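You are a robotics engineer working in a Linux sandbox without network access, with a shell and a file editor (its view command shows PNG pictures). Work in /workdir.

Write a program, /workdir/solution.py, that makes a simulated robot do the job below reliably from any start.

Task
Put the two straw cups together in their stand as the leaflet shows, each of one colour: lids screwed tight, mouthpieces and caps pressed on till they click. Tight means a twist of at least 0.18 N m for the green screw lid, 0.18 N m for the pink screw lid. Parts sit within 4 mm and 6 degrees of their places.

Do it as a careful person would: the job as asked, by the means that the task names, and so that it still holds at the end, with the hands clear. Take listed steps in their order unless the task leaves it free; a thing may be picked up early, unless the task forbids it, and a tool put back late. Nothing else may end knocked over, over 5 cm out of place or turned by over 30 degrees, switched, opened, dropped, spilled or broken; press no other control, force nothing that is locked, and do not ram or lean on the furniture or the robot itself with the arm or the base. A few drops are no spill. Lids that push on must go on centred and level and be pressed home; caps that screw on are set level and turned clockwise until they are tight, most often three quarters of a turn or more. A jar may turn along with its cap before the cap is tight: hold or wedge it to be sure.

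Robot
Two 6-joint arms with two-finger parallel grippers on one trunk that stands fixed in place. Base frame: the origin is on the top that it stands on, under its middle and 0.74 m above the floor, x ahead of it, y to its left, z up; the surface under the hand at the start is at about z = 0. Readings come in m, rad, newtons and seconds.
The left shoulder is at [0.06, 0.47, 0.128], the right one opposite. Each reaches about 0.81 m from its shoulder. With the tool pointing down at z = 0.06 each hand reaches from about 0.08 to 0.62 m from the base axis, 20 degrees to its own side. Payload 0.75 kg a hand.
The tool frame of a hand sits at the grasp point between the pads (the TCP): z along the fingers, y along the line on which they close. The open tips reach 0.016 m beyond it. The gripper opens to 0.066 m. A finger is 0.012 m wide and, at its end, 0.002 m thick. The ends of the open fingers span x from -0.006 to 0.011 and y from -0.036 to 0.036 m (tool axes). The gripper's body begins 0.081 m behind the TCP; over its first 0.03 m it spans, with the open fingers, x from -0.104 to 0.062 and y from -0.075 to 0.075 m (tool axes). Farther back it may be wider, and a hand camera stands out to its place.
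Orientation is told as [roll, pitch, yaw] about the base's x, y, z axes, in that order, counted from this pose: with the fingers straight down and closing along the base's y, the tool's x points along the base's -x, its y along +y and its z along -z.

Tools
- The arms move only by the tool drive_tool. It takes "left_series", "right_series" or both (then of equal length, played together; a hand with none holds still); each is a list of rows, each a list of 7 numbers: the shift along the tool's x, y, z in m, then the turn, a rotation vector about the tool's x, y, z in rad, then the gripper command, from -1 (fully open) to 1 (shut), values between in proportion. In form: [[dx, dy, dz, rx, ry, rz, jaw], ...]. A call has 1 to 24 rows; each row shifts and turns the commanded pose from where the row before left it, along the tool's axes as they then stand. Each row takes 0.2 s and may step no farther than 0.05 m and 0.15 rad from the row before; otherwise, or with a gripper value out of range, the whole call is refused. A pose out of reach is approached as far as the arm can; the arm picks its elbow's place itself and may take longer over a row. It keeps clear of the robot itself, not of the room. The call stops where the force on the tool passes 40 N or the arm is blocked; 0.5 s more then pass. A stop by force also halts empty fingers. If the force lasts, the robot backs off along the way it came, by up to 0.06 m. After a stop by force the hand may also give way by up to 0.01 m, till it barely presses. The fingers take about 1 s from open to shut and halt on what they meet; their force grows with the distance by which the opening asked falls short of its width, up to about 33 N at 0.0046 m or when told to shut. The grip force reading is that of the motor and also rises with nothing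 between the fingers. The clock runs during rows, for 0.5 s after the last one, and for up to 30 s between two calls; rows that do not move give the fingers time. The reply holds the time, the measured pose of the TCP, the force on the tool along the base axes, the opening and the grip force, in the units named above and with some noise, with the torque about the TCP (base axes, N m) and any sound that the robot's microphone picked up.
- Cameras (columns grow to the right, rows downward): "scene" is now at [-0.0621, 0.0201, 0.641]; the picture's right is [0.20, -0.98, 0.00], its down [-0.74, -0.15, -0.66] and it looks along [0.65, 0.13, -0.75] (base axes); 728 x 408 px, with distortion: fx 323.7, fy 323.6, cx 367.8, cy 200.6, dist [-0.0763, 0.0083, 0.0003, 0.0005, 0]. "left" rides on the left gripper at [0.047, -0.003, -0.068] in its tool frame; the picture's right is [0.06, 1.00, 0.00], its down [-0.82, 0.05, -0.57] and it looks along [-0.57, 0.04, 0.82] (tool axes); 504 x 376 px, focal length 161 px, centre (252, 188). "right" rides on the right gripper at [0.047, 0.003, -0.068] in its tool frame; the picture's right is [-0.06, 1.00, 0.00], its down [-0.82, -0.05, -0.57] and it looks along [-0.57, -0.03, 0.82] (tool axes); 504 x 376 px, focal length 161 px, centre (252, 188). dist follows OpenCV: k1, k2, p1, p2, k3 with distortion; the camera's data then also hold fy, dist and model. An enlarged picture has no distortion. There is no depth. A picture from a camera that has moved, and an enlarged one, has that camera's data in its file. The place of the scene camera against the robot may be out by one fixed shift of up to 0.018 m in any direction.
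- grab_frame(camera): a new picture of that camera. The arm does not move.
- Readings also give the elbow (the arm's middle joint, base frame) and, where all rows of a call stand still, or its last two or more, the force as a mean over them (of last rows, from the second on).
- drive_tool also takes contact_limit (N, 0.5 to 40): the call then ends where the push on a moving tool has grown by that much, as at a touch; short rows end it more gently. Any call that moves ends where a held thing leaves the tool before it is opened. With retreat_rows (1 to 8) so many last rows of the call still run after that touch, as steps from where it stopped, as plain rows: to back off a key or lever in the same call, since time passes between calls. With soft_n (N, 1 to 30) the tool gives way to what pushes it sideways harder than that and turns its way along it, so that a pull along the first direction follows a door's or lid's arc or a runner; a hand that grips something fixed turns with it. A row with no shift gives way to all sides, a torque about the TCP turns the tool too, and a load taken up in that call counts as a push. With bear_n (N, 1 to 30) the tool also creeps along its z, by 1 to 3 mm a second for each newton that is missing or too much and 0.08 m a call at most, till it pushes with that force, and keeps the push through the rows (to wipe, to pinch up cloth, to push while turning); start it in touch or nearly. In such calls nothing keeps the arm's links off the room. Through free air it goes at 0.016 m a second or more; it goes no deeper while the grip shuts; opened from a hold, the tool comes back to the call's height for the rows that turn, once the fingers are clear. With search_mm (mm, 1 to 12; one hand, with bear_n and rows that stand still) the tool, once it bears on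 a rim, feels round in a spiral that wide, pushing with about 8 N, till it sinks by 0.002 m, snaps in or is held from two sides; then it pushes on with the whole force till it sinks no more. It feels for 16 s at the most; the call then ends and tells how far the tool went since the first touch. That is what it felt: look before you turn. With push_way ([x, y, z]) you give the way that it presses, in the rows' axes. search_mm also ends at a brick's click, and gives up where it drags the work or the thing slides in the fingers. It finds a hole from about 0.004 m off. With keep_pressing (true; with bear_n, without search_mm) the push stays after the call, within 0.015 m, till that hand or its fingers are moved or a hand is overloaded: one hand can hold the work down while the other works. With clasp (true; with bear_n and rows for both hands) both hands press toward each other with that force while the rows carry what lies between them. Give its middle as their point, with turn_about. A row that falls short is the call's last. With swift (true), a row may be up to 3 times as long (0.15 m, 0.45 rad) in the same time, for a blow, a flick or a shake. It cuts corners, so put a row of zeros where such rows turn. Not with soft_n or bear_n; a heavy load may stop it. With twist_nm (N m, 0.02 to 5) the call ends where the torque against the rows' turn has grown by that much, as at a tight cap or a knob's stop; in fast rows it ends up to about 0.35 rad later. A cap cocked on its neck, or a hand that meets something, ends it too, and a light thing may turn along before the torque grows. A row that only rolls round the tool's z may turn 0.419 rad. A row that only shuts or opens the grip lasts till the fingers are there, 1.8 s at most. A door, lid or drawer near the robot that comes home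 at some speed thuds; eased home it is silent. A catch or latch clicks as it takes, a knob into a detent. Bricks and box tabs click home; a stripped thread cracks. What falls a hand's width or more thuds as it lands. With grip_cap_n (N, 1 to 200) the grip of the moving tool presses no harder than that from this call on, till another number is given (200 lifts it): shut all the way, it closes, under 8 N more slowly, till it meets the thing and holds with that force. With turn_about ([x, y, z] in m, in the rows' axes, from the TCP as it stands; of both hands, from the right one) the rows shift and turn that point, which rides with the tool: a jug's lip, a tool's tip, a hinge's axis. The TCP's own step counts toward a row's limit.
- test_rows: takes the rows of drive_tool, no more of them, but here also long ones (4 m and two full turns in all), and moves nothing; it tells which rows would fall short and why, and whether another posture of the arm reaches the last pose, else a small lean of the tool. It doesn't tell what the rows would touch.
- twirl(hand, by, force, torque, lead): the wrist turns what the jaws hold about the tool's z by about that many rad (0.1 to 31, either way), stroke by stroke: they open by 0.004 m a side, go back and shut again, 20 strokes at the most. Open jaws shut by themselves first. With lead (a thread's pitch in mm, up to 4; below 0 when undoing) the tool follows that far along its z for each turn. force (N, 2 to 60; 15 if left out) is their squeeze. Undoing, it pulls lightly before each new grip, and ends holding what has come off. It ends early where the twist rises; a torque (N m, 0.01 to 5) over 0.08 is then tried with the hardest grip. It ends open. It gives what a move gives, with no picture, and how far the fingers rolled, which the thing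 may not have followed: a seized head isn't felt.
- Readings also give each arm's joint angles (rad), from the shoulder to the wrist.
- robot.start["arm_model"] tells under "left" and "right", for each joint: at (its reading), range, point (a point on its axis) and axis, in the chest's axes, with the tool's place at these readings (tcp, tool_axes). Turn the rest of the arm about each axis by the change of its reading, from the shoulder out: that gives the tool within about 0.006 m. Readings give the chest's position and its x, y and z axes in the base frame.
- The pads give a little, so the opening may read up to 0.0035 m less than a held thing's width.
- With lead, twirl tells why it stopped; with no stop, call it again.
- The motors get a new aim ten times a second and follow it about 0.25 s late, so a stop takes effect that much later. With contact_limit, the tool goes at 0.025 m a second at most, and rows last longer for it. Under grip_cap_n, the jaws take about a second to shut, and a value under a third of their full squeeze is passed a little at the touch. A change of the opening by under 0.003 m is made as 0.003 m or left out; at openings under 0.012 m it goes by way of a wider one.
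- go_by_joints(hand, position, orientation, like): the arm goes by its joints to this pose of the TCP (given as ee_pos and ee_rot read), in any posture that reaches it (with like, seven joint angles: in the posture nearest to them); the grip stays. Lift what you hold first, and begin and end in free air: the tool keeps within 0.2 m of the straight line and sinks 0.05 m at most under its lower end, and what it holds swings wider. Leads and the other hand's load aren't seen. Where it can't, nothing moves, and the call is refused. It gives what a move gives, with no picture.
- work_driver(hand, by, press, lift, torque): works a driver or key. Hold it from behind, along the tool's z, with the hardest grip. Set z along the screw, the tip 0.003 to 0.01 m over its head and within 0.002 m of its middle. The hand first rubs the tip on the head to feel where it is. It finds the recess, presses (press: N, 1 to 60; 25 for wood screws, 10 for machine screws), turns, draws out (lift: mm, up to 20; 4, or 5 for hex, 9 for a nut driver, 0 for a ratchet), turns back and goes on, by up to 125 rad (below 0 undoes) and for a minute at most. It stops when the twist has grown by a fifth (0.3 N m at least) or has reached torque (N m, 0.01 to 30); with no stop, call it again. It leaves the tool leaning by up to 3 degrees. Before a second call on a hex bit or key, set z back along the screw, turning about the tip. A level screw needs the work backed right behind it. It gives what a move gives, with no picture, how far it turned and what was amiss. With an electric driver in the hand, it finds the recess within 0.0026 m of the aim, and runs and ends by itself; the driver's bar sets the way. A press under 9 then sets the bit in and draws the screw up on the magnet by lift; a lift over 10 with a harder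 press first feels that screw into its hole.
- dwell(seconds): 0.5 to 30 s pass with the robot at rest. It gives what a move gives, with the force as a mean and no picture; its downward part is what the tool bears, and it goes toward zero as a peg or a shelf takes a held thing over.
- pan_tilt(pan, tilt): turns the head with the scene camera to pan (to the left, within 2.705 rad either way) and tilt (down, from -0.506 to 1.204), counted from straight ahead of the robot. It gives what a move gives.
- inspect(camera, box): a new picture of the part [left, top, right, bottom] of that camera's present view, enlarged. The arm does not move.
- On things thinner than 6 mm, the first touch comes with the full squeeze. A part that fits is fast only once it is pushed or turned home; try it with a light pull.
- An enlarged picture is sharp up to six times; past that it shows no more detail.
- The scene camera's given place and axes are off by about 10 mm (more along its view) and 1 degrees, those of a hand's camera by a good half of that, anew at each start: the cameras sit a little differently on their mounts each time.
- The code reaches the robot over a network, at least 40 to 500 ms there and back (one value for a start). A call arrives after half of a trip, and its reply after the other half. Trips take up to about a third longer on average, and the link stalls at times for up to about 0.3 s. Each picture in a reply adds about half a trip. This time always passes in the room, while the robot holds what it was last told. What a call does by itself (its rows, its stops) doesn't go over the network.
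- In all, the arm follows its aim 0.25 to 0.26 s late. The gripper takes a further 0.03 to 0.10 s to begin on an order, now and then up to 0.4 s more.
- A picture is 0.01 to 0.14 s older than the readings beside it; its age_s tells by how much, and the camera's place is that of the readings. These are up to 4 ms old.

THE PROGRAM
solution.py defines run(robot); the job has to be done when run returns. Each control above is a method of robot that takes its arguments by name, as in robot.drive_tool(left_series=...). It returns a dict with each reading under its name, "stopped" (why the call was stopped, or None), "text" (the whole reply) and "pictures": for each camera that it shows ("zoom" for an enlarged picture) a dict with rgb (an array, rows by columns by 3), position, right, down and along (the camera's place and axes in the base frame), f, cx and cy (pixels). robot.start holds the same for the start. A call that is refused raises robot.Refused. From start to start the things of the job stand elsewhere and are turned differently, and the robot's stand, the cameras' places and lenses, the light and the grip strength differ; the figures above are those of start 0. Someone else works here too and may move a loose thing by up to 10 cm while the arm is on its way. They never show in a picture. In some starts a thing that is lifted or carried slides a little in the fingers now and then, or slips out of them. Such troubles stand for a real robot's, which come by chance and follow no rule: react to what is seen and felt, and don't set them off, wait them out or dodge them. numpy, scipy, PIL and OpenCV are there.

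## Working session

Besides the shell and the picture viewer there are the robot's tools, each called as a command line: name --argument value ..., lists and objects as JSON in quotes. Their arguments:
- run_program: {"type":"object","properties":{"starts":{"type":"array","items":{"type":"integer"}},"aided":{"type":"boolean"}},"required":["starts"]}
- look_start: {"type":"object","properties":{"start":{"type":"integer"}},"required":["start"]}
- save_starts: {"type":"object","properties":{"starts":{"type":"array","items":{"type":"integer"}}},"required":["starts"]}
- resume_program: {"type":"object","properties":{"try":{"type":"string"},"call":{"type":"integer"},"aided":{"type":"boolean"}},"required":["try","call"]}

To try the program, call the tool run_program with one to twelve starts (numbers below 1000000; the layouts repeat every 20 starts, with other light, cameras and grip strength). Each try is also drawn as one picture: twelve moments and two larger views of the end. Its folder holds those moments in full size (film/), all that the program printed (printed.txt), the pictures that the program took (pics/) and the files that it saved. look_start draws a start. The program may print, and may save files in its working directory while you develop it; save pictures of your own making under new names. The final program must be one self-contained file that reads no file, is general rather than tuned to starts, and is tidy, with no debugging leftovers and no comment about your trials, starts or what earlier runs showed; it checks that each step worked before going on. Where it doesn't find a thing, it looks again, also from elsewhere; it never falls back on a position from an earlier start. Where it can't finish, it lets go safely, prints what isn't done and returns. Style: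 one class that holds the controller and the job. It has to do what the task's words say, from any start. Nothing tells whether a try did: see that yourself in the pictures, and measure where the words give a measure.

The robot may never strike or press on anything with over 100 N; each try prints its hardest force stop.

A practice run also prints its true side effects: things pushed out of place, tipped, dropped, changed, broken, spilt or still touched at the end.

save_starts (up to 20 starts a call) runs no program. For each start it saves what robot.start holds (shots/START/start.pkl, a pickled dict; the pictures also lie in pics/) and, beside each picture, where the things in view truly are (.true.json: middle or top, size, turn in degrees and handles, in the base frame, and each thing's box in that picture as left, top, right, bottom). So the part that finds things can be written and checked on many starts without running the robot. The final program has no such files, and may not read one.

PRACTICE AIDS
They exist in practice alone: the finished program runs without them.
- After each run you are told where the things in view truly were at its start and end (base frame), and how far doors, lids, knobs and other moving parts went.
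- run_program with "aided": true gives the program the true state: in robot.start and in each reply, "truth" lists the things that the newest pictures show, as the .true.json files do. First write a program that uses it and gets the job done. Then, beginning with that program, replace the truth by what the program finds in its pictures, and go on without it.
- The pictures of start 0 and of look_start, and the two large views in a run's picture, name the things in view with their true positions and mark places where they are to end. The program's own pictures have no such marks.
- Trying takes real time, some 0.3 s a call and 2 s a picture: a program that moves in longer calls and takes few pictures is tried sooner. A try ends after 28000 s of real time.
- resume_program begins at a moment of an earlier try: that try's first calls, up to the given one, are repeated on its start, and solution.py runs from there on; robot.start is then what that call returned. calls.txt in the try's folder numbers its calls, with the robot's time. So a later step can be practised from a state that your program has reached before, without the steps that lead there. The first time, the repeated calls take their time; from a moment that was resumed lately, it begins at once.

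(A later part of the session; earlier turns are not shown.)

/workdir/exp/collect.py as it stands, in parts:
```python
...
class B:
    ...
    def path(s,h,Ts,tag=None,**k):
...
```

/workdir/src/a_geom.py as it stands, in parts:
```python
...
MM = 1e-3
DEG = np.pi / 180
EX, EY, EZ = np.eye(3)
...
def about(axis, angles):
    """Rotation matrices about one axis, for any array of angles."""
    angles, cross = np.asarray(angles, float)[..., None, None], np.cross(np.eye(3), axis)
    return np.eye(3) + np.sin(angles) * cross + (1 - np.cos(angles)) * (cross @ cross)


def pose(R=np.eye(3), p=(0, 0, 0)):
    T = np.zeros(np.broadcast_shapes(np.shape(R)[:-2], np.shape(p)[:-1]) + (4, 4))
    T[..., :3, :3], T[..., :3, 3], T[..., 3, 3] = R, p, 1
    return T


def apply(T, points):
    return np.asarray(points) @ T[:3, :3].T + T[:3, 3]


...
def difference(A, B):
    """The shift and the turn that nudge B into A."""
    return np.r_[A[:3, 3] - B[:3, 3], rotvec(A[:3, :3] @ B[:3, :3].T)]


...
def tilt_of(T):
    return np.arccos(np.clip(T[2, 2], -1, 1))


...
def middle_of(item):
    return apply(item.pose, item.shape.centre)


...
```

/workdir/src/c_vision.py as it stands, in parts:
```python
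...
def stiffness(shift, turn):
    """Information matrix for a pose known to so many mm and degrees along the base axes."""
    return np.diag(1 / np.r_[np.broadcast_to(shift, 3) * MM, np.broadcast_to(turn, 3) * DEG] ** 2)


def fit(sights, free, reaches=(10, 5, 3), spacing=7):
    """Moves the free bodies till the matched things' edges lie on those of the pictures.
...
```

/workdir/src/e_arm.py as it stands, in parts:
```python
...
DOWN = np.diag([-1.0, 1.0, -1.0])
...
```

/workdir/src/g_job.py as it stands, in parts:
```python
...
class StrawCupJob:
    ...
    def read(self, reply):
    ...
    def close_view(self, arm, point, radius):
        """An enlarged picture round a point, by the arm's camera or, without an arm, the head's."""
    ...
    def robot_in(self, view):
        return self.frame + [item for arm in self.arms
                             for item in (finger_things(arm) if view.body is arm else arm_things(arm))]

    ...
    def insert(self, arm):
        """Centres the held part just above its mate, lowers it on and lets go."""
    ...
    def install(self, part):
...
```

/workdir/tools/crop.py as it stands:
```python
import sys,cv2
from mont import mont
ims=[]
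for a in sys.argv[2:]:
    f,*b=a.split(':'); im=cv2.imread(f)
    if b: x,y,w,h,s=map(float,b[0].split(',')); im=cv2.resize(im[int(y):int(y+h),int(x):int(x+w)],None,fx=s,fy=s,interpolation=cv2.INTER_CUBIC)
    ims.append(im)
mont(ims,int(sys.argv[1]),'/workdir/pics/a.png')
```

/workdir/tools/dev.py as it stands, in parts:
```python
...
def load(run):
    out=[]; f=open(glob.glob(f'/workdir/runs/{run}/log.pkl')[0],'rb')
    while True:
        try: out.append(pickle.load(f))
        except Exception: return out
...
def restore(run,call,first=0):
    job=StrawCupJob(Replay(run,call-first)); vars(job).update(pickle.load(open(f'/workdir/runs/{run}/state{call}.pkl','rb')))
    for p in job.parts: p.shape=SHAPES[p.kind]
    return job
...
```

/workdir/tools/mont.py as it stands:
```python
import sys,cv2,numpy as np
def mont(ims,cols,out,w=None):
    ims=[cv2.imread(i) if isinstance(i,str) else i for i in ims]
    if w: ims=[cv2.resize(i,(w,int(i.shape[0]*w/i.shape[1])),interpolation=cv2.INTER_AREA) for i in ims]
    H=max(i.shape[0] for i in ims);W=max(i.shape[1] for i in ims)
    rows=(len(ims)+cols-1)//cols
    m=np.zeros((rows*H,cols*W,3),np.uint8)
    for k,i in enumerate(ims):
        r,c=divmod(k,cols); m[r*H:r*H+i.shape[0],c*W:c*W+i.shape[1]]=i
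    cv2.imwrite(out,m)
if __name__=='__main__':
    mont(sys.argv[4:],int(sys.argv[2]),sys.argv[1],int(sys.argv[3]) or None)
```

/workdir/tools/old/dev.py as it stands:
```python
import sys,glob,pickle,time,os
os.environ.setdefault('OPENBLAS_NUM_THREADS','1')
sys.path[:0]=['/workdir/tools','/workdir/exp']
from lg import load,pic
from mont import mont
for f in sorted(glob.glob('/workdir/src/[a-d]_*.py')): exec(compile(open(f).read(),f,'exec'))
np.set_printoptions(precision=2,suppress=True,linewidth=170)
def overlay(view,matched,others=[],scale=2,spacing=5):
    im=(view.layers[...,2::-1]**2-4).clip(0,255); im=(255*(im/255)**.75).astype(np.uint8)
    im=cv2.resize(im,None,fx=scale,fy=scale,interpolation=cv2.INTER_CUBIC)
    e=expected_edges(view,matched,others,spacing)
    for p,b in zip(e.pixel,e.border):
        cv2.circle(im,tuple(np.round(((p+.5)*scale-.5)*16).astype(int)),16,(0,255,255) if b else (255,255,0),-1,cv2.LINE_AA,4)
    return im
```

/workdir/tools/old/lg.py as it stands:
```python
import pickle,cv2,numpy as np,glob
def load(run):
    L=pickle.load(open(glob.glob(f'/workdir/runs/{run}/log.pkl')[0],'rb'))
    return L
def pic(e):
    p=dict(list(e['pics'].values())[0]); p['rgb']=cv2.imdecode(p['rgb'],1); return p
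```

run_program --starts '[1,4]' --aided true

```text
start 1: the program ran to its end; ended at 426 s after 317 calls; force stops 0; side effects: cups green straw is still touched; picture: runs/015_start1/film.png
truly, at the start (base frame, m): green cup middle [0.116, 0.27, 0.046], turned 154.0 degrees; green handle ring middle [0.298, 0.379, 0.033], turned 167.0 degrees; green valve straw middle [0.273, 0.29, 0.027], turned -33.0 degrees; pink cup middle [0.211, 0.153, 0.055], turned -170.0 degrees; pink handle ring middle [0.388, -0.235, 0.039], turned -90.0 degrees; pink valve straw middle [0.488, -0.218, 0.057], turned 110.0 degrees; green screw lid middle [0.187, 0.035, 0.023], turned -75.0 degrees; green mouthpiece middle [0.211, 0.222, 0.017], turned -75.0 degrees; green dust cap middle [0.499, 0.395, 0.022], turned -19.0 degrees; pink screw lid middle [0.225, -0.24, 0.023], turned -90.0 degrees; pink mouthpiece middle [0.235, -0.07, 0.017], turned -59.0 degrees; pink dust cap middle [0.145, -0.091, 0.022], turned -18.0 degrees; white cup stand middle [0.31, 0.05, 0.024], turned -90.0 degrees; straw cup board middle [0.31, 0.05, 0.044], turned -90.0 degrees; straw cup leaflet middle [0.59, 0.079, 0.133], turned -89.0 degrees
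truly, at the end (base frame, m): green cup middle [0.311, 0.118, 0.065], turned 165.0 degrees; green handle ring middle [0.311, 0.118, 0.074], turned 89.0 degrees; green valve straw middle [0.301, 0.126, 0.195], turned 74.0 degrees; pink cup middle [0.31, -0.018, 0.065], turned -170.0 degrees; pink handle ring middle [0.311, -0.017, 0.074], turned -90.0 degrees; pink valve straw middle [0.488, -0.218, 0.057], turned 110.0 degrees; green screw lid middle [0.187, 0.035, 0.023], turned -75.0 degrees; green mouthpiece middle [0.211, 0.222, 0.017], turned -75.0 degrees; green dust cap middle [0.499, 0.395, 0.022], turned -19.0 degrees; pink screw lid middle [0.225, -0.24, 0.023], turned -90.0 degrees; pink mouthpiece middle [0.235, -0.07, 0.017], turned -59.0 degrees; pink dust cap middle [0.145, -0.091, 0.022], turned -18.0 degrees; white cup stand middle [0.31, 0.05, 0.024], turned -90.0 degrees; straw cup board middle [0.31, 0.05, 0.044], turned -90.0 degrees; straw cup leaflet middle [0.59, 0.079, 0.133], turned -89.0 degrees
{part.name} isn't where it should be")
RuntimeError: the green valve straw isn't where it should be

start 4: the program ran to its end; ended at 420 s after 286 calls; force stops 0; side effects: none; picture: runs/015_start4/film.png
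truly, at the start (base frame, m): green cup middle [0.127, 0.084, 0.046], turned 166.0 degrees; green handle ring middle [0.394, 0.351, 0.028], turned -120.0 degrees; green valve straw middle [0.475, 0.227, 0.024], turned -75.0 degrees; pink cup middle [0.463, -0.036, 0.055], turned 121.0 degrees; pink handle ring middle [0.438, -0.285, 0.039], turned -90.0 degrees; pink valve straw middle [0.162, -0.205, 0.057], turned 94.0 degrees; green screw lid middle [0.275, 0.29, 0.023], turned -90.0 degrees; green mouthpiece middle [0.476, -0.125, 0.017], turned -65.0 degrees; green dust cap middle [0.526, 0.322, 0.025], turned -36.0 degrees; pink screw lid middle [0.275, -0.29, 0.023], turned -90.0 degrees; pink mouthpiece middle [0.26, 0.028, 0.017], turned -2.0 degrees; pink dust cap middle [0.224, -0.026, 0.031], turned -68.0 degrees; white cup stand middle [0.36, 0.0, 0.024], turned -90.0 degrees; straw cup board middle [0.36, 0.0, 0.044], turned -90.0 degrees; straw cup leaflet middle [0.637, 0.003, 0.133], turned -90.0 degrees
truly, at the end (base frame, m): green cup middle [0.361, 0.068, 0.065], turned -170.0 degrees; green handle ring middle [0.361, 0.068, 0.074], turned -90.0 degrees; green valve straw middle [0.477, 0.222, 0.024], turned -77.0 degrees; pink cup middle [0.361, -0.068, 0.065], turned 133.0 degrees; pink handle ring middle [0.361, -0.067, 0.074], turned -89.0 degrees; pink valve straw middle [0.162, -0.205, 0.057], turned 94.0 degrees; green screw lid middle [0.275, 0.29, 0.023], turned -90.0 degrees; green mouthpiece middle [0.476, -0.125, 0.017], turned -65.0 degrees; green dust cap middle [0.526, 0.322, 0.025], turned -36.0 degrees; pink screw lid middle [0.275, -0.29, 0.023], turned -90.0 degrees; pink mouthpiece middle [0.26, 0.028, 0.017], turned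 -2.0 degrees; pink dust cap middle [0.11, 0.348, 0.022], turned -74.0 degrees; yellow t-shirt middle [0.336, 0.618, 0.032], its own corners (two of the hem, then the upper outer ends) [[0.34, 0.539, 0.001], [0.332, 0.611, 0.001], [0.434, 0.667, 0.001], [0.259, 0.563, 0.001]], the middle of its top edge [0.359, 0.702, 0.005], 21% lying open
^
  File "solution.py", line 1476, in install
    raise RuntimeError("failed")
RuntimeError: failed
```

```bash
cd /workdir; grep -E "plan|TROUBLE|in hand|gripped|STOP|SOUND" runs/015_start1/notes.txt | cut -c1-120; tail -32 runs/015_start1/notes.txt | grep '^\[' | cut -c1-150; echo; grep -E "plan|TROUBLE|in hand|gripped|STOP|SOUND|off" runs/015_start4/notes.txt | cut -c1-120; awk '/plan pink handle/{p=1} p' runs/015_start4/notes.txt | grep -E "lower|slid|settle" | tr -s ' '| head -40
```

```text
[54 o2] plan green cup left 0.00 0.00 0.00 0.00 tilt 0.26 0.00 
[64 o3]   gripped 50.30 52.00 11.60
[66 o4]   in hand [-0.13 -1.21 -1.9   0.76  0.    0.  ]
[109 o17] plan pink cup left 0.02 0.00 0.01 0.01 tilt 9.91 10.00 
[121 o18]   gripped 49.80 52.00 12.10
[123 o19]   in hand [-0.4   0.17 -0.24 -0.27 -0.78  0.05]
[173 o32] plan green handle ring left 0.53 0.00 0.46 0.07 tilt 55.22 20.00 
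[179 o33]   gripped 5.50 7.00 19.70
[181 o34]   in hand [-0.6   0.31  2.62 -1.28  1.2   0.11]
[254 o53] plan pink handle ring right 0.16 0.00 0.10 0.06 tilt 19.87 20.00 
[260 o54]   gripped 5.50 7.00 20.50
[262 o55]   in hand [ 2.14  0.01  0.85 -0.88  6.56 -0.41]
[305 o68] plan green valve straw left 0.37 0.00 0.26 0.11 tilt 44.71 30.00 
[312 o69]   gripped 7.40 10.00 23.00
[314 o70]   in hand [-9.75  0.14 13.16  0.17 -3.82 -0.08]
[317 o72] TROUBLE the green valve straw isn't where it should be
[308 o69]   pick moved [ 0.27  0.34 -0.06 -0.33  0.31 -0.05]
[309 o69]   slid [-1.13 -0.26 -0.27 -0.3   0.26 -0.15]
[310 o69]   slid [-1.5  -0.32  0.01  0.04  0.27  0.04]
[310 o69]   settle [-0.08  1.21 -2.16]
[311 o69]   settle [-0.18  0.42 -0.23]
[312 o69]   gripped 7.40 10.00 23.00
[313 o69]   slid [-0.62 -1.66  2.21 -0.2  -0.06 -0.16]
[314 o70]   measure [-0.68  0.7   0.48  0.04  0.14 -0.01] ((green valve straw 0.93 56 0.72 18)) 
[314 o70]   in hand [-9.75  0.14 13.16  0.17 -3.82 -0.08]
[317 o72]   measure [-0.63 -0.58  1.06  0.11 -0.38  0.02] ((green valve straw 0.50 125 0.31 83) (green cup 0.83 30 0.89 138))  
[317 o72] TROUBLE the green valve straw isn't where it should be
[317 o72] CRASH Traceback (most recent call last):
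[317 o72] cpu 23.68 sim 425.70

[56 o2] plan green cup left 0.00 0.00 0.00 0.00 tilt 0.33 0.00 
[68 o3]   gripped 51.40 52.00 12.50
[70 o4]   in hand [ 1.3  -1.13  0.37  0.81  0.56 -0.  ]
[73 o6]   off green cup [-0.28  0.62 41.84] 0.54 mate [ 1.24 67.99 19.  ] 0.00
[76 o8]   off green cup [-0.89  1.07 24.38] 0.67 mate [ 1.24 67.99 19.  ] 0.00
[84 o10]   off green cup [-0.61  0.49 20.87] 0.45 mate [ 1.24 67.99 19.  ] 0.00
[95 o12]   off green cup [-0.66 -0.31 12.35] 0.48 mate [ 1.24 67.99 19.  ] 0.00
[105 o14]   off green cup [-0.34 -0.24  0.9 ] 0.42 mate [ 1.24 67.99 19.  ] 0.00
[109 o16]   off green cup [-0.57 -0.16  1.06] 0.64 mate [ 1.24 67.99 19.  ] 0.00
[114 o17] plan pink cup right 0.10 0.00 0.05 0.05 tilt 19.92 20.00 
[120 o18]   gripped 49.60 52.00 12.70
[122 o19]   in hand [-2.19  0.18 -2.06  0.07 -0.46 -0.03]
[125 o21]   off pink cup [ 0.98  0.45 40.18] 0.55 mate [ -1.24 -67.99  19.  ] 0.00
[128 o23]   off pink cup [ 1.07 -1.52 29.26] 0.19 mate [ -1.24 -67.99  19.  ] 0.00
[140 o25]   off pink cup [-0.44 -0.84 21.94] 0.62 mate [ -1.24 -67.99  19.  ] 0.00
[154 o27]   off pink cup [-0.23  0.81 13.88] 1.24 mate [ -1.24 -67.99  19.  ] 0.00
[164 o29]   off pink cup [-0.41  0.43  0.64] 0.96 mate [ -1.24 -67.99  19.  ] 0.00
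[168 o31]   off pink cup [-0.09 -0.03  0.01] 0.53 mate [ -1.24 -67.99  19.  ] 0.00
[173 o32] plan green handle ring left 0.98 0.40 0.29 0.29 tilt 45.46 17.96 
[180 o33]   gripped 5.60 7.00 21.90
[182 o34]   in hand [ 0.26 -0.46  0.36  1.7   0.37  0.38]
[185 o36]   off green handle ring [-1.28  1.45 71.31] 1.58 mate [ 0.83 67.89 19.9 ] 0.66
[188 o38]   off green handle ring [ 0.82  1.23 28.87] 0.48 mate [ 0.64 67.84 19.97] 0.76
[195 o40]   off green handle ring [ 0.1  -0.02 20.63] 0.62 mate [ 0.48 67.82 20.03] 0.86
[202 o42]   off green handle ring [-0.84  0.56 13.16] 0.68 mate [ 0.67 67.87 20.02] 0.80
[211 o44]   off green handle ring [0.8  0.37 0.56] 0.85 mate [ 0.55 67.87 20.04] 0.79
[215 o46]   off green handle ring [ 0.63  0.19 -0.21] 0.33 mate [ 0.87 67.94 19.9 ] 0.69
[220 o47] plan pink handle ring right 0.11 0.00 0.05 0.06 tilt 9.85 10.00 
[231 o48]   gripped 5.90 7.00 22.40
[233 o49]   in hand [-0.69 -0.08  2.23  0.15  0.92  0.3 ]
[236 o51]   off pink handle ring [-0.73 -0.14 73.68] 0.89 mate [ -1.45 -68.06  19.12] 0.53
[239 o53]   off pink handle ring [ 0.52 -1.17 32.23] 0.56 mate [ -1.12 -68.12  19.13] 0.53
[248 o55]   off pink handle ring [ 0.04 -0.49 21.35] 0.58 mate [ -1.15 -68.12  19.12] 0.56
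[255 o57]   off pink handle ring [ 0.11 -0.19 13.87] 0.42 mate [ -1.12 -68.01  19.22] 0.52
[265 o59]   off pink handle ring [0.48 0.46 0.54] 0.68 mate [ -0.91 -67.97  19.28] 0.44
[269 o61]   off pink handle ring [ 0.76  0.28 -0.1 ] 0.66 mate [ -0.85 -67.56  19.47] 0.33
[274 o62] TROUBLE no hand can get at the green valve straw
[278 o63] TROUBLE no hand can get at the green valve straw
[282 o64] TROUBLE no hand can get at the green valve straw
[286 o65] TROUBLE no hand can get at the green valve straw
[223 o48] slid [ 0.73 -0.85 -1.44 -0.12 0.21 0.02]
[224 o48] slid [ 0.74 -0.79 -0.21 -0.55 -0.04 -0.12]
[224 o48] settle [ 0.76 -0.35 -3.14]
[225 o48] settle [ 0.53 -0.54 -0.94]
[226 o48] settle [ 0.46 -0.74 1.54]
[227 o48] settle [ 0.56 -0.75 1.74]
[228 o48] settle [1.13 0.02 1.61]
[229 o48] settle [1.77 0.43 1.6 ]
[230 o48] settle [-0.16 0.24 -0.59]
[232 o48] slid [ 1.32 -0.12 5.24 -0.16 -0.84 0.03]
[237 o51] slid [-0.92 1.17 -1.11 0.21 0.57 -0.05]
[239 o53] lower [-0.52 1.17 -9.23] 5.65 (1.10 0.30 2.90)
[240 o53] lower [-1.05 1.05 -7.69] 5.55 (1.80 0.70 2.80)
[241 o53] lower [-1.09 0.03 -5.98] 5.25 (0.60 1.50 2.80)
[242 o53] lower [ 0.38 -0.89 -4.78] 5.55 (1.30 0.80 2.70)
[243 o53] lower [ 0.73 -0.48 -3.8 ] 6.15 (0.80 1.00 1.70)
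[244 o53] lower [ 0.74 -0.5 -1.7 ] 5.55 (1.10 0.20 2.30)
[245 o53] lower [ 0.83 -0.8 -0.71] 6.05 (0.50 0.70 3.30)
[246 o53] lower [-0.24 0.38 1.29] 5.55 (1.00 -0.40 2.20)
[248 o55] lower [-0.04 0.49 -7.35] 5.55 (1.00 -0.40 2.20)
[249 o55] lower [-0.39 0.4 -5.23] 4.65 (0.80 0.50 2.00)
[250 o55] lower [-0.38 -0.14 -5.08] 5.55 (0.10 0.50 3.60)
[251 o55] lower [ 0.45 0.26 -3.19] 4.95 (0.60 1.30 2.40)
[252 o55] lower [ 0.2 0.48 -2.01] 5.05 (-0.60 -1.60 1.20)
[253 o55] lower [-0.06 0.28 0.02] 4.25 (-1.20 -0.30 1.90)
[255 o57] lower [ -0.11 0.19 -13.87] 4.25 (-1.20 -0.30 1.90)
[256 o57] lower [ -1.17 -0.61 -12.8 ] 5.15 (0.50 -0.40 2.10)
[257 o57] lower [-0.45 -0.05 -9.3 ] 3.65 (1.20 1.20 2.80)
[258 o57] lower [-0.04 0.65 -7.3 ] 3.75 (1.40 2.80 2.60)
[259 o57] lower [-0.79 0.02 -6.48] 4.75 (0.20 1.40 3.20)
[260 o57] lower [-0.21 0.2 -4.67] 4.95 (1.10 1.00 2.10)
[261 o57] lower [ 0.21 0.49 -3.33] 5.65 (1.90 1.40 2.00)
[262 o57] lower [-0.16 0.49 -1.42] 5.75 (1.30 1.20 2.10)
[263 o57] lower [-0.78 -0.76 -0.55] 6.65 (0.00 -0.70 5.20)
[267 o59] slid [ 1.27 0.83 6.14 0.67 -0.27 0.28]
```

```bash
cd /workdir; python3 tools/crop.py 3 runs/015_start1/o069_m.jpg:100,50,600,450,1 runs/015_start1/o070_m.jpg:0,0,756,564,.8 runs/015_start1/o071_m.jpg:60,0,600,408,1 runs/015_start1/o072_m.jpg:0,0,756,564,.8 runs/015_start4/o062_stock.jpg:300,50,400,300,1.5
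```

```text
(no output)
```

View /workdir/pics/a.png

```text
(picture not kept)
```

```bash
cd /workdir; ls runs/015_start1/state*; cat > /tmp/t.py <<'E'
import sys; sys.path.insert(0,'/workdir/tools')
from dev import *
import dev
dev.note=lambda *a:0
j=restore('015_start1',int(sys.argv[1])); ims=[]
def look(arm):
    part=arm.load; v=j.close_view(arm,middle_of(part),0.1); T0=part.pose
    ims.append(overlay(v,[part],[],3,4)[200:1000,450:1100])
    for r in [(20,12,7,4,3),(7,4,3)]:
        part.pose=T0
        fit([(v,[part],j.robot_in(v))],[(part,stiffness(3,5))],r); print(difference(inverse(arm.pose)@part.pose,arm.hold)/U,part.match)
        ims.append(overlay(v,[part],[],3,4)[200:1000,450:1100])
    mont(ims,3,'/workdir/pics/a.png'); sys.exit()
j.look_at_load=look
j.install(j.parts[4])
E
python3 /tmp/t.py $(grep -B3 "plan green valve" runs/015_start1/notes.txt | grep checkpoint | tr -d '[' | cut -d' ' -f1)
```

```text
runs/015_start1/state100.pkl
runs/015_start1/state104.pkl
runs/015_start1/state164.pkl
runs/015_start1/state168.pkl
runs/015_start1/state245.pkl
runs/015_start1/state249.pkl
runs/015_start1/state296.pkl
runs/015_start1/state300.pkl
runs/015_start1/state50.pkl
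[-9.76  0.14 13.19  0.17 -3.82 -0.08] namespace(outline=np.float64(0.9285714285714286), outer=np.int64(56), detail=np.float64(0.7222222222222222), inner=np.int64(18), share=np.float64(0.8783783783783784), count=np.int64(65))
[-6.98 -0.05 10.82  0.05 -2.24 -0.02] namespace(outline=np.float64(0.8032786885245902), outer=np.int64(61), detail=np.float64(0.7368421052631579), inner=np.int64(19), share=np.float64(0.7875), count=np.int64(63))
```

View /workdir/pics/a.png

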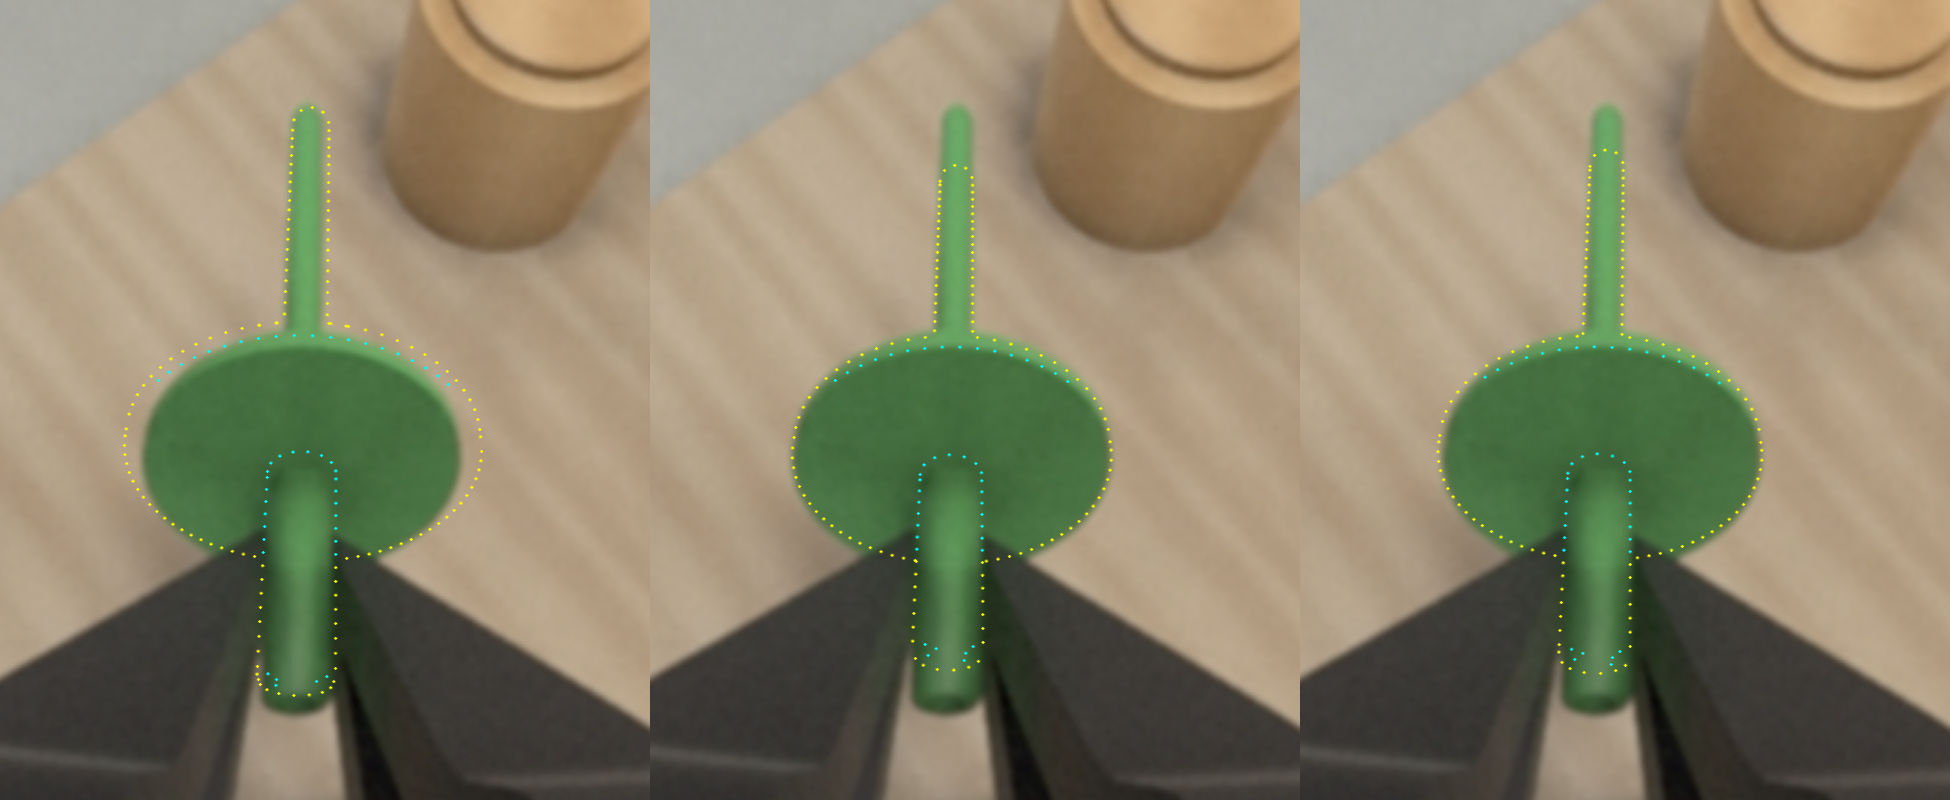

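```bash
cd /workdir; python3 - <<'E'
import json,glob,collections
S=collections.defaultdict(list)
for k in range(20):
    seen={}
    for f in glob.glob(f'shots/{k}/pics/*.true.json'):
        d=json.load(open(f))
        for t in (d if isinstance(d,list) else d.get('things',d.get('truth'))): seen[t['name']]=t
    for n,t in seen.items():
        if n.split()[0] in('green','pink'): S[n].append((tuple(round(x*1000) for x in t['size']),t.get('tilt')))
for n in sorted(S,key=lambda n:n[::-1]): print(n,collections.Counter(s for s,_ in S[n]).most_common(4),[t for _,t in S[n]])
E
ls runs/015_start1/pics | tail -4; python3 tools/crop.py 2 $(ls runs/015_start1/pics/*.png | tail -2 | head -1):150,0,300,280,3 $(ls runs/015_start1/pics/*.png | tail -1):100,96,300,280,3
```

```text
pink screw lid [((60, 60, 27), 20)] [0, 0, 0, 0, 0, 0, 0, 0, 0, 0, 0, 0, 0, 0, 0, 0, 0, 0, 0, 0]
green screw lid [((60, 60, 27), 20)] [0, 0, 0, 0, 0, 0, 0, 0, 0, 0, 0, 0, 0, 0, 0, 0, 0, 0, 0, 0]
pink mouthpiece [((17, 17, 38), 20)] [90, 90, 102, 90, 90, 90, 90, 90, 90, 90, 90, 90, 90, 90, 90, 90, 81, 90, 88, 90]
green mouthpiece [((17, 17, 38), 19)] [90, 90, 90, 90, 90, 90, 90, 90, 90, 90, 90, 90, 90, 90, 90, 76, 90, 90, 90]
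pink handle ring [((121, 65, 47), 20)] [0, 0, 0, 0, 0, 0, 0, 0, 0, 0, 0, 0, 0, 0, 0, 0, 0, 0, 0, 0]
green handle ring [((121, 65, 47), 20)] [53, 0, 53, 48, 5, 5, 59, 0, 0, 58, 0, 0, 53, 48, 59, 59, 5, 59, 0, 0]
pink dust cap [((45, 45, 56), 20)] [90, 90, 90, 90, 90, 90, 90, 90, 90, 90, 90, 90, 90, 90, 90, 90, 90, 90, 90, 90]
green dust cap [((45, 45, 56), 20)] [90, 90, 90, 90, 102, 90, 90, 90, 90, 90, 90, 90, 90, 90, 90, 90, 105, 90, 90, 90]
pink cup [((60, 60, 92), 20)] [0, 0, 0, 0, 0, 0, 0, 0, 88, 88, 0, 0, 0, 0, 0, 0, 0, 0, 0, 0]
green cup [((60, 60, 92), 20)] [0, 0, 88, 0, 0, 0, 0, 0, 0, 0, 0, 0, 0, 0, 0, 0, 0, 0, 0, 87]
pink valve straw [((50, 50, 114), 20)] [81, 0, 75, 75, 0, 0, 81, 70, 0, 75, 0, 75, 75, 74, 68, 68, 0, 74, 75, 0]
green valve straw [((50, 50, 114), 20)] [81, 75, 75, 81, 68, 0, 75, 0, 81, 75, 75, 0, 0, 0, 81, 68, 75, 75, 81, 75]
353_zoom.json
353_zoom.png
354_zoom.json
354_zoom.png
```

View /workdir/pics/a.png

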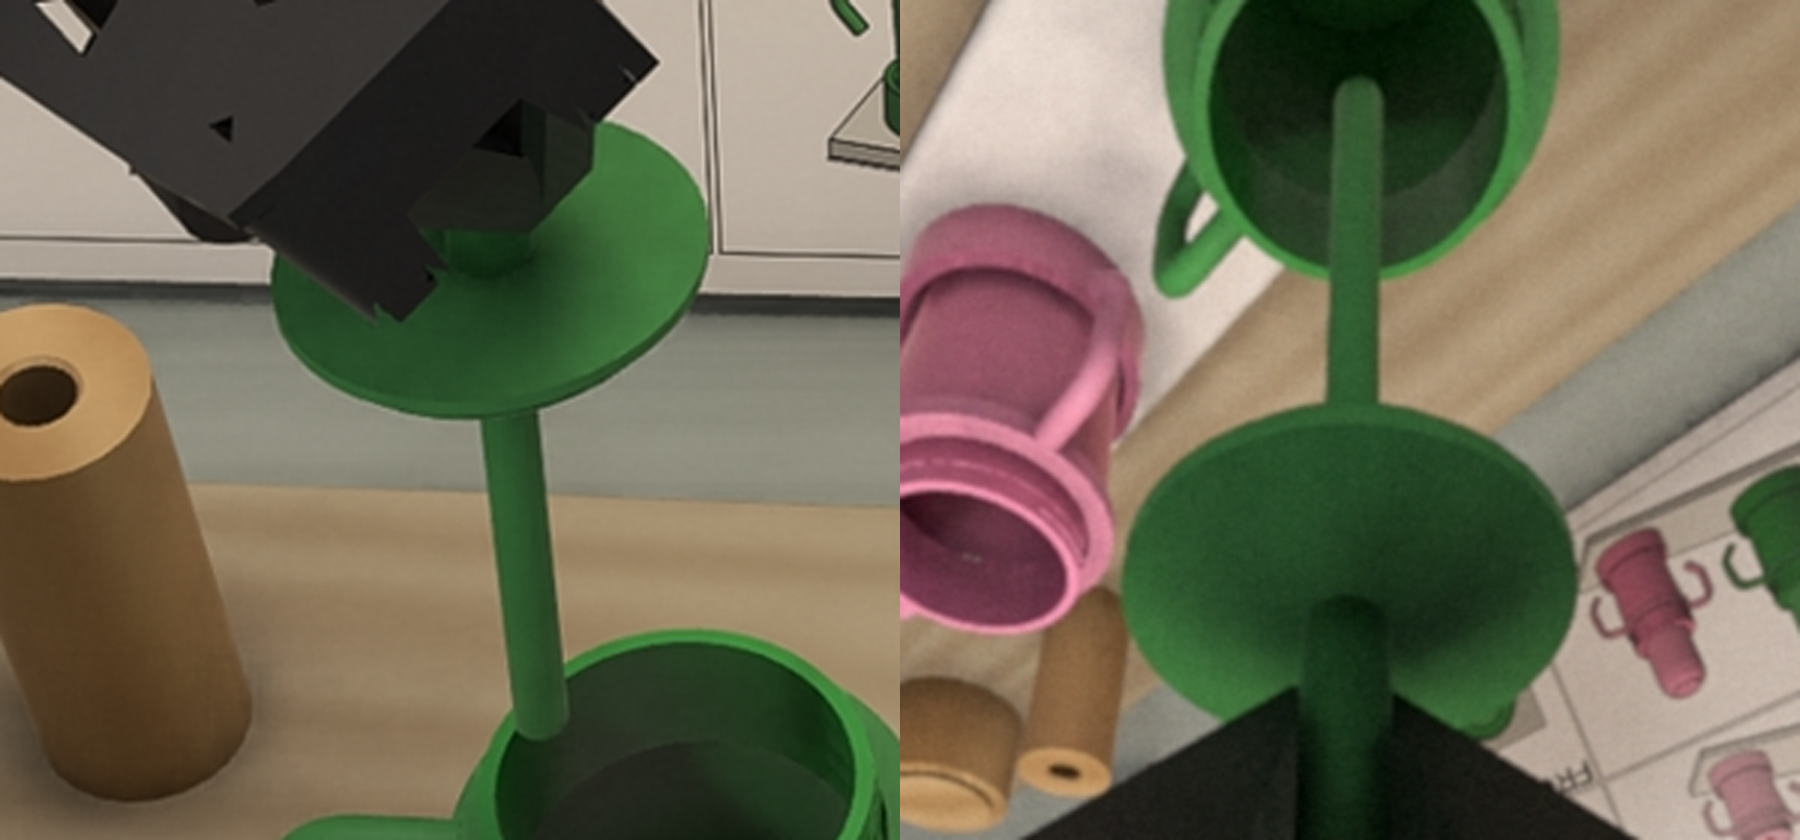

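```bash
cd /workdir; cat > tools/tr.py <<'E'
from dev import *
"""tr.py RUN NAME SIDE FROM TO: truth of a part beside the tool readings"""
run,name,side,a,b=sys.argv[1:6]
first=int(open(f'/workdir/runs/{run}/notes.txt').read().split()[0][1:]) if load(run)[0][2]['time']>1 else 0
for i,(n,k,r) in enumerate(load(run),first):
    if int(a)<=i<=int(b) and 'time' in r:
        t=[t for t in r.get('truth',[]) if t['name'] in name.split(',')]
        x,y,z=r[side+'_ee_rot']; T=pose(about(EZ,z)@about(EY,y)@about(EX,x)@DOWN,r[side+'_ee_pos'])
        print(i,r['time'],(T[:3,3]/MM).round(1),'%.0f'%(180-tilt_of(T)/DEG),'gap %.1f'%(r[side+'_finger_gap']/MM),r[side+'_grasp_force'],*[f"{(np.array(t['centre'])/MM).round()} y{t['yaw']:.0f} t{t['tilt']} {(apply(inverse(T),t['centre'])/MM).round()}" for t in t])
E
python3 tools/tr.py 015_start1 'green valve straw' left 309 317
```

```text
309 413.4 [228.  258.4  52.2] 43 gap 23.4 0.1 [272. 291.  27.] y-33 t75 [22. 14. 54.]
310 415.2 [236.4 267.2  39.8] 43 gap 23.4 0.0 [272. 291.  27.] y-33 t75 [21. 13. 37.]
311 416.3 [236.5 268.   37.9] 43 gap 23.4 0.0 [272. 291.  27.] y-33 t75 [22. 13. 35.]
312 418.0 [237.1 268.8  37.5] 43 gap 7.4 23.0 [272. 291.  27.] y-33 t75 [22. 13. 34.]
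313 420.3 [237.5 270.   93.8] 43 gap 7.4 23.3 [273. 293.  85.] y-33 t75 [24. 13. 34.]
315 425.7 [305.  128.5 244.8] 25 gap 7.4 22.8 [301. 126. 195.] y74 t4 [22. -1. 45.]
```

```bash
cd /workdir; cat > /tmp/t.py <<'E'
import sys; sys.path.insert(0,'/workdir/tools')
from dev import *
import dev
dev.note=lambda *a:0
j=restore('015_start1',300); ims=[]
def load_(arm): j.close_view(arm,middle_of(arm.load),0.1); print('hold',apply(arm.hold,EZ*.103)/MM, 'cam',arm.mount[:3,3]/MM, arm.told_mount[:3,3]/MM)
def look(arm,part,d):
    vs=[j.close_view(None,middle_of(part),0.1),j.close_view(arm,middle_of(part),0.1)]
    print((middle_of(part)-j.parts[0].pose[:3,3])/MM,tilt_of(part.pose)/DEG)
    ims.extend(overlay(v,[part,j.parts[0]],[],2.5,5)[:940,350:1000] for v in vs)
    for k in range(3): fit([(v,[part],j.robot_in(v)) for v in vs],[(part,stiffness(3,5))],(20,12,7,4)); print(apply(inverse(arm.pose)@part.pose,EZ*.103)/MM,(middle_of(part)-j.parts[0].pose[:3,3])/MM,tilt_of(part.pose)/DEG,part.match.share)
    ims.extend(overlay(v,[part],[],2.5,5)[:940,350:1000] for v in vs)
    mont(ims,4,'/workdir/pics/a.png',480); sys.exit()
j.look_at_load=load_; j.look_at_seat=look
j.install(j.parts[4])
E
python3 /tmp/t.py
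```

```text
hold [ 3.3 -0.   5.3] cam [ 54.99  -4.56 -73.13] [ 47.57  -3.34 -68.16]
[ -6.53   7.67 171.5 ] 4.1748134880828935
[2.96 4.27 2.94] [ -6.4    9.87 173.93] 6.051285820106742 0.3943089430894309
[2.96 4.32 2.98] [ -6.45   9.87 173.91] 6.154089062838232 0.40408163265306124
[2.96 4.32 2.98] [ -6.46   9.86 173.91] 6.158062660992233 0.40816326530612246
```

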